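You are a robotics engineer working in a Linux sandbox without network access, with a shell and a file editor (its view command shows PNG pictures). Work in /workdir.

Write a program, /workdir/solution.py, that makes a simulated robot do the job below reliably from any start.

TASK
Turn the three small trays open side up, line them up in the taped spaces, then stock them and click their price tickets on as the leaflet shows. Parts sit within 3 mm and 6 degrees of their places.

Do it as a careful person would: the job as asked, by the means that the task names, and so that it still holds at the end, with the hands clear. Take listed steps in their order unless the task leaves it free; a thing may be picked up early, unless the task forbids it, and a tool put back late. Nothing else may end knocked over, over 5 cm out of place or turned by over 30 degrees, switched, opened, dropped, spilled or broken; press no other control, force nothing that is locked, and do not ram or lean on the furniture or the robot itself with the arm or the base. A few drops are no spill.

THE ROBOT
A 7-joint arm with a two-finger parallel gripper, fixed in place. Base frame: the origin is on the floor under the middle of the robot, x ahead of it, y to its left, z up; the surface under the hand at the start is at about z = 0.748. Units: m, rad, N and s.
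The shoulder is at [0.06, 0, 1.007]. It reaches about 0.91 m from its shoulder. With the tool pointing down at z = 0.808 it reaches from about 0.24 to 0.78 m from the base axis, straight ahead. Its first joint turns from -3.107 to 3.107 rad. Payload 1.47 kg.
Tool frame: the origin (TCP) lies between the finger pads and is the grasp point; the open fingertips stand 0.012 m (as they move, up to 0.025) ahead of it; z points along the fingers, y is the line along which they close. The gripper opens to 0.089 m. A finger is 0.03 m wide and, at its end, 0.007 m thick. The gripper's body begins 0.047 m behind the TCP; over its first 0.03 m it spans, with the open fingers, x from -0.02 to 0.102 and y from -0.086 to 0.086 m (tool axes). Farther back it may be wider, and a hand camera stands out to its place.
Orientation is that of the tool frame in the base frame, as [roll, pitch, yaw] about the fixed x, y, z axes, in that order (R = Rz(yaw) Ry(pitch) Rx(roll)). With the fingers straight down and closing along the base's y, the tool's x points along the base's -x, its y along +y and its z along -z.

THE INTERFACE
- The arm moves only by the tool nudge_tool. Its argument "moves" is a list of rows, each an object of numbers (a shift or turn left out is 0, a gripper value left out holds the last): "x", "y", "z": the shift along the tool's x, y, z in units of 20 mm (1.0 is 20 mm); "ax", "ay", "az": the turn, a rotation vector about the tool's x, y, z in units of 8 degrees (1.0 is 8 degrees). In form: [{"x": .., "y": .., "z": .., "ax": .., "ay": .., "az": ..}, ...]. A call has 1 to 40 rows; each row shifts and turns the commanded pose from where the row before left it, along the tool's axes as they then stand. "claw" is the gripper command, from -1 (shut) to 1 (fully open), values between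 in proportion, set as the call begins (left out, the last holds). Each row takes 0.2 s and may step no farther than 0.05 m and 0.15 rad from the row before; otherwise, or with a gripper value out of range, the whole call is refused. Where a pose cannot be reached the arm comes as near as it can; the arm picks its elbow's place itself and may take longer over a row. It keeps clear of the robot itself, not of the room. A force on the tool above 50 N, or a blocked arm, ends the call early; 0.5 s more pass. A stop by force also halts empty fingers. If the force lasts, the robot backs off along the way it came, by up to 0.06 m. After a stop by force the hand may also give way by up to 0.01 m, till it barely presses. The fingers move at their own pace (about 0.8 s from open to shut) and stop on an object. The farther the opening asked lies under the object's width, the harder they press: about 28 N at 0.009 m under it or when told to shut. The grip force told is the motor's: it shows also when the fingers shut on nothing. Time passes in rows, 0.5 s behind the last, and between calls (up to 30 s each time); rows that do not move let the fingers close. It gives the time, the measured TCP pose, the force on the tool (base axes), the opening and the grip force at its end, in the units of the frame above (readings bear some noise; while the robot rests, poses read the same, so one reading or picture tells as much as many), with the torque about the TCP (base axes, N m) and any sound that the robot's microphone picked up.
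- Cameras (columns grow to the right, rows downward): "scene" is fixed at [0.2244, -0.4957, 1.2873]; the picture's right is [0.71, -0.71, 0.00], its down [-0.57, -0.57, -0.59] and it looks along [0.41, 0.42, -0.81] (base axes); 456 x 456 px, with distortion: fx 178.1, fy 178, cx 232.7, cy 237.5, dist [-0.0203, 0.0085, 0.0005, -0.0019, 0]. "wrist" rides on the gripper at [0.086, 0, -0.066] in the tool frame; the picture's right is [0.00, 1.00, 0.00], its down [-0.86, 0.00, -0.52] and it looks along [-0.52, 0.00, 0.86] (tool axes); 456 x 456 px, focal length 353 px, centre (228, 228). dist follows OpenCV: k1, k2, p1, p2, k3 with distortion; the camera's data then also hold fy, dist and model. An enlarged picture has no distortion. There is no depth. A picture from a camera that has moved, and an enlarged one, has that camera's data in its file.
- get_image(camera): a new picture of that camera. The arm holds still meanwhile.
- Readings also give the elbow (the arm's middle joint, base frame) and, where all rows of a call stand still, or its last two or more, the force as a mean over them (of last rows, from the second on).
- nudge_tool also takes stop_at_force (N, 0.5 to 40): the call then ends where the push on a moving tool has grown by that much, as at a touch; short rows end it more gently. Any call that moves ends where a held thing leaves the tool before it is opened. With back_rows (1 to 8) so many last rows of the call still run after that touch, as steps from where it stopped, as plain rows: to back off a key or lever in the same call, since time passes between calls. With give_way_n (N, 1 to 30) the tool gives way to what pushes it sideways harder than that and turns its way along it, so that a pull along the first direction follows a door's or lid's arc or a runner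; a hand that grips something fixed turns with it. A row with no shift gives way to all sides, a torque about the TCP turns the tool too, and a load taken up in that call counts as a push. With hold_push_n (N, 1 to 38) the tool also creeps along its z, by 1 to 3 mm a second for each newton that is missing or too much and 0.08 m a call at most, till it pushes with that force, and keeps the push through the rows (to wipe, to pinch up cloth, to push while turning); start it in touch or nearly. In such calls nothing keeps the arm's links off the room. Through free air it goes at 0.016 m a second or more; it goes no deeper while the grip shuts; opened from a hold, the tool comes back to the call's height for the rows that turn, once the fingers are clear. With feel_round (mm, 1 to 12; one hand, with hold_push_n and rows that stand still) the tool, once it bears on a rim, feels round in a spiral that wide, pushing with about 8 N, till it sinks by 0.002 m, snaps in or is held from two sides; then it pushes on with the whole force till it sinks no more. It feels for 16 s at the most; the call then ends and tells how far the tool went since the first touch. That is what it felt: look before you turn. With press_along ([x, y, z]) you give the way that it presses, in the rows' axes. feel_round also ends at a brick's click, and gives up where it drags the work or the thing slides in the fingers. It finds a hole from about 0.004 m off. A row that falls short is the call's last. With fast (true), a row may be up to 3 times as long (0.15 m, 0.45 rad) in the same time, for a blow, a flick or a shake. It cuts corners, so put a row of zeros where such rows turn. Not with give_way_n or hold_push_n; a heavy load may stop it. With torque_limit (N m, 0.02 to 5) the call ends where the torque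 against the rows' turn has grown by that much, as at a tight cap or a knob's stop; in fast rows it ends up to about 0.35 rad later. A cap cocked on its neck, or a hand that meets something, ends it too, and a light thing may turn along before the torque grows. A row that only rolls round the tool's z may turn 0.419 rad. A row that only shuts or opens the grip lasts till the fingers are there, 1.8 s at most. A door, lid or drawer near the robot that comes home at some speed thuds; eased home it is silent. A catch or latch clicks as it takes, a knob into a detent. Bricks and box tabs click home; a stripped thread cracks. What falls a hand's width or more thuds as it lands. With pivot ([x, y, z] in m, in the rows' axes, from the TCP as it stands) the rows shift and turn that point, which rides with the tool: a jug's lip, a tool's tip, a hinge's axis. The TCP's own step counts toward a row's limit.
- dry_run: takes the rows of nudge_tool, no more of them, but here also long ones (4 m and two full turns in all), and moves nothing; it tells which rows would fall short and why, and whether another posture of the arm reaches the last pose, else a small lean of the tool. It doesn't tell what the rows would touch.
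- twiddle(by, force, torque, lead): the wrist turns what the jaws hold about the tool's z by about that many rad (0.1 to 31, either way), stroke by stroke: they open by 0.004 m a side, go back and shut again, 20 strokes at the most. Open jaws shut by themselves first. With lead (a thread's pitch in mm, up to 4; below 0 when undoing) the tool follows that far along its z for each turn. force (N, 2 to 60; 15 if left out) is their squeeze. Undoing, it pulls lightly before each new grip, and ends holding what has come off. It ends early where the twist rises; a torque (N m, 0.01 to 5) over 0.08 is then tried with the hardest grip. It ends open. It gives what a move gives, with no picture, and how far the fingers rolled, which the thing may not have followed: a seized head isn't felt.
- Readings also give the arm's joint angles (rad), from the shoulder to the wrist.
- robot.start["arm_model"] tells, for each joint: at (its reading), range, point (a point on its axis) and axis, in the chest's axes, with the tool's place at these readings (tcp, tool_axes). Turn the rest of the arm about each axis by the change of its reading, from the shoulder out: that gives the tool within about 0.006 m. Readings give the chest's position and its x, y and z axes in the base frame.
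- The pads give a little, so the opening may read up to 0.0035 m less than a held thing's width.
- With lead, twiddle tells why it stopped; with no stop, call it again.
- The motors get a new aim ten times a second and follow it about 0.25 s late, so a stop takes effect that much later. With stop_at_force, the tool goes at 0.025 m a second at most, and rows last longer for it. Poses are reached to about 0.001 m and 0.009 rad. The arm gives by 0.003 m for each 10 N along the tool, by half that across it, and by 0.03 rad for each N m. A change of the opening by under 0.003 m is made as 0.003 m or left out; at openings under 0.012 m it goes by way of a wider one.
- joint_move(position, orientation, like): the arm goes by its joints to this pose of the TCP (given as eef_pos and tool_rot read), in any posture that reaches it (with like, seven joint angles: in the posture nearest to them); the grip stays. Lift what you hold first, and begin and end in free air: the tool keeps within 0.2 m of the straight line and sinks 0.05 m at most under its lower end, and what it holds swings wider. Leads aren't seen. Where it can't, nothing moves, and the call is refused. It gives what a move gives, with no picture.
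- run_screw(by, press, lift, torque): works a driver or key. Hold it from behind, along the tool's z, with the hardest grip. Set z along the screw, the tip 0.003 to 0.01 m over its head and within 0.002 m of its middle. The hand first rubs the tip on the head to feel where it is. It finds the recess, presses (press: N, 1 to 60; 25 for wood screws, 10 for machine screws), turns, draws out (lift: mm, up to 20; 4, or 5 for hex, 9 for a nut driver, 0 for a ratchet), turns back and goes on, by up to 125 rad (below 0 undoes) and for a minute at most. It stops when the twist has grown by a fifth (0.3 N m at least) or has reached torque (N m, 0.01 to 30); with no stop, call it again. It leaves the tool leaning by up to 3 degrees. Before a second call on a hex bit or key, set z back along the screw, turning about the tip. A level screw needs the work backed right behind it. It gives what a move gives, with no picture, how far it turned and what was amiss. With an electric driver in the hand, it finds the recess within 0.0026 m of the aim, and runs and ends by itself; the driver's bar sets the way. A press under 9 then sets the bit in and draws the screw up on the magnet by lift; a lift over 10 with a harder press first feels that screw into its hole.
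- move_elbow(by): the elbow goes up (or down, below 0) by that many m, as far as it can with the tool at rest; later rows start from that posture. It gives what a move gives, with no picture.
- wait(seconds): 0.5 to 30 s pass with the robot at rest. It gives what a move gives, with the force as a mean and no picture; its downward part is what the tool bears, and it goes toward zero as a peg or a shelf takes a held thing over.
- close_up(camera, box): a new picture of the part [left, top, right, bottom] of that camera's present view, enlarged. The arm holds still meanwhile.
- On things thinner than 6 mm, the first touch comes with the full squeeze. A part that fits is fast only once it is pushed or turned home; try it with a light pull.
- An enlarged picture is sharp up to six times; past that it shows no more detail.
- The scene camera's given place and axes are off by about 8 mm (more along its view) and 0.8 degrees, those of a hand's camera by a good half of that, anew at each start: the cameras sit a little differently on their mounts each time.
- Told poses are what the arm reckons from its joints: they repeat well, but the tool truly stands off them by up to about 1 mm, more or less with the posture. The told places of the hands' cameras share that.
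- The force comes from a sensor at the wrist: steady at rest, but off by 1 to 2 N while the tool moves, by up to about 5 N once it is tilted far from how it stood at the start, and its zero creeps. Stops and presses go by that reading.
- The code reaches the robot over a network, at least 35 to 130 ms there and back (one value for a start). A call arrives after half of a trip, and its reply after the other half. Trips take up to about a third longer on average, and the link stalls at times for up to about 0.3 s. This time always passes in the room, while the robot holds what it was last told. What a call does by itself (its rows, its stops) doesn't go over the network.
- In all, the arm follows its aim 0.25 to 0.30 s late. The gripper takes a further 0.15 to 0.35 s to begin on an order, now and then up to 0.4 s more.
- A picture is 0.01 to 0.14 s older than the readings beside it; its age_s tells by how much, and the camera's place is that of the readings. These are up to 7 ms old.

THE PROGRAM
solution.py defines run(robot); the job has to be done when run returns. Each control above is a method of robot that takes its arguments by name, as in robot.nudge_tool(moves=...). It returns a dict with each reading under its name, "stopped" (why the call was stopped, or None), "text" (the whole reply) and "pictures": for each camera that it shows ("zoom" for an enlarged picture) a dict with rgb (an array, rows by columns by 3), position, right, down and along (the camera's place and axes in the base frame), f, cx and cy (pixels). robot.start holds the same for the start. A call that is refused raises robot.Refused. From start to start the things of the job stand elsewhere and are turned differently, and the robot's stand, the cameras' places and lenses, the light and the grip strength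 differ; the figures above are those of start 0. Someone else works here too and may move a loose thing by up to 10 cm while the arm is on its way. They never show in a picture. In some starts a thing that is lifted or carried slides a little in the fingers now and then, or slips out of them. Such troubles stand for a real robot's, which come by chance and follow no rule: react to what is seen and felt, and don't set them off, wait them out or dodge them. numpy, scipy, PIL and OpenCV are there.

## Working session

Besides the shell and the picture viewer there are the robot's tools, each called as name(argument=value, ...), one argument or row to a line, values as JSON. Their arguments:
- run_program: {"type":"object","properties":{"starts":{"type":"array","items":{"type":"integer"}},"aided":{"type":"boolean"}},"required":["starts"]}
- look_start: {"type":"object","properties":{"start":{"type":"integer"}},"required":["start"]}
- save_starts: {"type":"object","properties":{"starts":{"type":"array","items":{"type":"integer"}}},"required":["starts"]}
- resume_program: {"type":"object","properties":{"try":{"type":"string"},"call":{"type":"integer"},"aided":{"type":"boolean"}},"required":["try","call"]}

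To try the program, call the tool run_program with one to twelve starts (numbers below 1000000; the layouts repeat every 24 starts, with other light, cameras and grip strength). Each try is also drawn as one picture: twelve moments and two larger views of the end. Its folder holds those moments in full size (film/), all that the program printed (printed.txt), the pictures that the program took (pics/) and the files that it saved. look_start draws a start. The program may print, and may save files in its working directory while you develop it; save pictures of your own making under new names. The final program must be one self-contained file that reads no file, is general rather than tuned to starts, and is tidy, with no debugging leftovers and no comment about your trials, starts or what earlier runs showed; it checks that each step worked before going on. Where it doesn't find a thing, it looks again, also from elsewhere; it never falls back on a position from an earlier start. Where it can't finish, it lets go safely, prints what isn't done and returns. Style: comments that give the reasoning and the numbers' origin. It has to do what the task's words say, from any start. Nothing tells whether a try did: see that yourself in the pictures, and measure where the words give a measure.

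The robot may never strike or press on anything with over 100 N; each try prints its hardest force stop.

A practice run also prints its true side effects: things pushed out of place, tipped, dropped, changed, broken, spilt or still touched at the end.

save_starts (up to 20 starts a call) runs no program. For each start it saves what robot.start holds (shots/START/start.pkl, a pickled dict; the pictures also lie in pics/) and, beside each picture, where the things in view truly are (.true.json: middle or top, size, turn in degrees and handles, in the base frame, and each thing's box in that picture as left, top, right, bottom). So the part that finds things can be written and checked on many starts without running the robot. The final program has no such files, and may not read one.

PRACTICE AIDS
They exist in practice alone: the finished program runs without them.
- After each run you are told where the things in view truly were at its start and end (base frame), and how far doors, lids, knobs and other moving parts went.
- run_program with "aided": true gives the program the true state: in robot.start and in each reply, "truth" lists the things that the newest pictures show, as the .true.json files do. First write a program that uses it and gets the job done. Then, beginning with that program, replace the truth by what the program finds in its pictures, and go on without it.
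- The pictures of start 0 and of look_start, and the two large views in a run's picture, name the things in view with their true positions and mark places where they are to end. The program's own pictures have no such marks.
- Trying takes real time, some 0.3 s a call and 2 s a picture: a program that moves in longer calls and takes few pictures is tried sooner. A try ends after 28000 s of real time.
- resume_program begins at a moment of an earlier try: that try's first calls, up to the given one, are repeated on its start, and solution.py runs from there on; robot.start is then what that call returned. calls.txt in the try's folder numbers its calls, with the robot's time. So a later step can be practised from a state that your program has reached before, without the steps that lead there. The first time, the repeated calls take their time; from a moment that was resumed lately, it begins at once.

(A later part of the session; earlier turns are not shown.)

```bash
cd /workdir && sed -n 250,262p runs/057_start59/log.txt | cut -c1-300; grep -A14 "^910 \|^911 " runs/057_start59/trace.txt | head -30; sed -n 905,918p runs/057_start59/calls.txt | cut -c1-400; ls runs/057_start59 | grep -i "090\|091"
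```

```text
[910 t1356 cpu83] tumbled [('t', 0.97), ('t', 0.97), ('t', 0.96), ('t', 0.96), ('t', 0.95)] [0.95, 0.95, 0.95, 0.95, 0.95]
[910 t1356 cpu83] examined green ticket askew 0.95 [-163.5  145.3   -4.1] z [-0.9 -0.  -0.4] x [-0.4 -0.   0.9]
[910 t1356 cpu83] MOVE ticket green askew -> up cost 2.66 grip 0.27 tilt 71.11 40.0 open 88.7 88.7 rooms 0.89 0.34 from [-163.5  145.3   -4.1] to [170.  40. -16.]
[914 t1369 cpu84] REFUSED [ 1.5  0.   0.2  2.3  1.7 -1.4 -2.4] [ 1.6  0.9  0.4  3.   1.7 -1.4 -2.4]
[915 t1373 cpu84] PRINT Trying to click the green ticket on: the tool hasn't got where it was sent.
[917 t1375 cpu84] STEP click the green ticket on
[917 t1375 cpu85] MOVE ticket green askew -> up cost 2.32 grip 0.12 tilt 71.11 40.0 open 88.7 88.7 rooms 0.64 0.35 from [-163.5  145.3   -4.1] to [170. 120. -16.]
[918 t1375 cpu85] REFUSED [ 1.7  0.7  0.3  2.9  1.8 -1.3 -2.5] [ 1.7  0.6  0.3  2.8  1.8 -1.3 -2.5]
[919 t1377 cpu85] PRINT Trying to click the green ticket on: the tool hasn't got where it was sent.
[921 t1379 cpu85] STEP click the green ticket on
[921 t1379 cpu85] MOVE ticket green askew -> up cost 2.48 grip 0.07 tilt 71.11 40.0 open 88.7 88.7 rooms 0.58 0.56 from [-163.5  145.3   -4.1] to [170.  40. -16.]
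[923 t1382 cpu85] REFUSED [ 1.5  0.   0.3  2.3  1.7 -1.4 -2.4] [ 1.6  0.9  0.4  3.   1.7 -1.4 -2.4]
[924 t1387 cpu85] PRINT Trying to click the green ticket on: the tool hasn't got where it was sent.
911 t1364.2 joint [ 494.   221.7 1037.2] F[ 0.1 -0.8  0.6] gap 88.7 0.0 q[ 1.2 -0.5 -0.9  2.5  0.6  0.4 -2.4] 0 
912 t1366.2 joint [ 452.7  361.6 1112.6] F[ 0.5 -0.5  0.3] gap 88.7 0.0 q[ 1.3 -0.2 -0.2  2.4  1.2 -0.4 -2.4] 0 
913 t1368.9 joint [ 253.5  349.7 1100.3] F[ 0.5 -0.7  0.2] gap 88.7 0.0 q[ 1.5  0.   0.2  2.3  1.7 -1.4 -2.4] 0 
915 t1372.7 nudge [235.2 173.2 832. ] F[ 0.6 -0.5  0.1] gap 88.7 0.1 q[ 1.7  0.8  0.3  2.9  1.8 -1.3 -2.4] 16 
916 t1373.8 wait [235.3 173.4 832.1] F[ 0.6 -0.5  0.2] gap 88.7 0.1 q[ 1.7  0.8  0.3  2.9  1.8 -1.3 -2.4] 0 
917 t1374.8 nudge [221.5 173.  837.1] F[ 0.5 -0.6  0.4] gap 88.7 0.0 q[ 1.7  0.7  0.3  2.9  1.8 -1.3 -2.5] 9 
919 t1376.9 nudge [221.2 174.1 837.1] F[ 0.6 -0.7  0. ] gap 88.7 0.1 q[ 1.7  0.7  0.3  2.9  1.8 -1.3 -2.4] 8 
920 t1378.1 wait [221.2 174.1 837.2] F[ 0.6 -0.8  0.1] gap 88.7 0.0 q[ 1.7  0.7  0.3  2.9  1.8 -1.3 -2.4] 0 
921 t1378.9 nudge [221.2 174.1 837.2] F[ 0.5 -0.8  0. ] gap 88.7 0.0 q[ 1.7  0.7  0.3  2.9  1.8 -1.3 -2.4] 10 
922 t1382.1 joint [ 253.7  349.6 1099.2] F[ 0.8 -0.4  0.5] gap 88.7 0.1 q[ 1.5  0.   0.3  2.3  1.7 -1.4 -2.4] 0 
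924 t1386.6 nudge [235.  173.7 831. ] F[ 0.5 -0.5  0.1] gap 88.7 0.0 q[ 1.7  0.8  0.3  2.9  1.8 -1.3 -2.4] 16 
925 t1387.8 wait [234.9 173.7 831.1] F[ 0.5 -0.4  0.1] gap 88.7 0.1 q[ 1.7  0.8  0.3  2.9  1.8 -1.3 -2.4] 0 
926 t1388.8 nudge [220.5 173.1 836.2] F[ 0.5 -0.4  0.3] gap 88.7 0.1 q[ 1.7  0.7  0.4  2.9  1.8 -1.3 -2.5] 9 
927 t1391.8 joint [ 253.5  350.  1098.9] F[ 0.6 -0.7  0.5] gap 88.7 0.1 q[ 1.5  0.   0.2  2.3  1.7 -1.4 -2.4] 0 
929 t1396.4 nudge [235.3 173.5 832.6] F[ 0.4 -0.7  0.4] gap 88.7 0.1 q[ 1.7  0.8  0.3  2.9  1.8 -1.3 -2.4] 16 
905 1347.0 s get_image
906 1349.2 s joint_move
907 1351.2 s joint_move
908 1354.1 s joint_move
909 1356.2 s joint_move
910 1356.3 s get_image
911 1364.2 s joint_move
912 1366.2 s joint_move
913 1368.9 s joint_move
914 1372.7 s nudge_tool
915 1373.8 s wait
916 1374.8 s nudge_tool
917 1376.9 s nudge_tool
918 1378.1 s wait
e0910.pkl
s0910_exam.jpg
```

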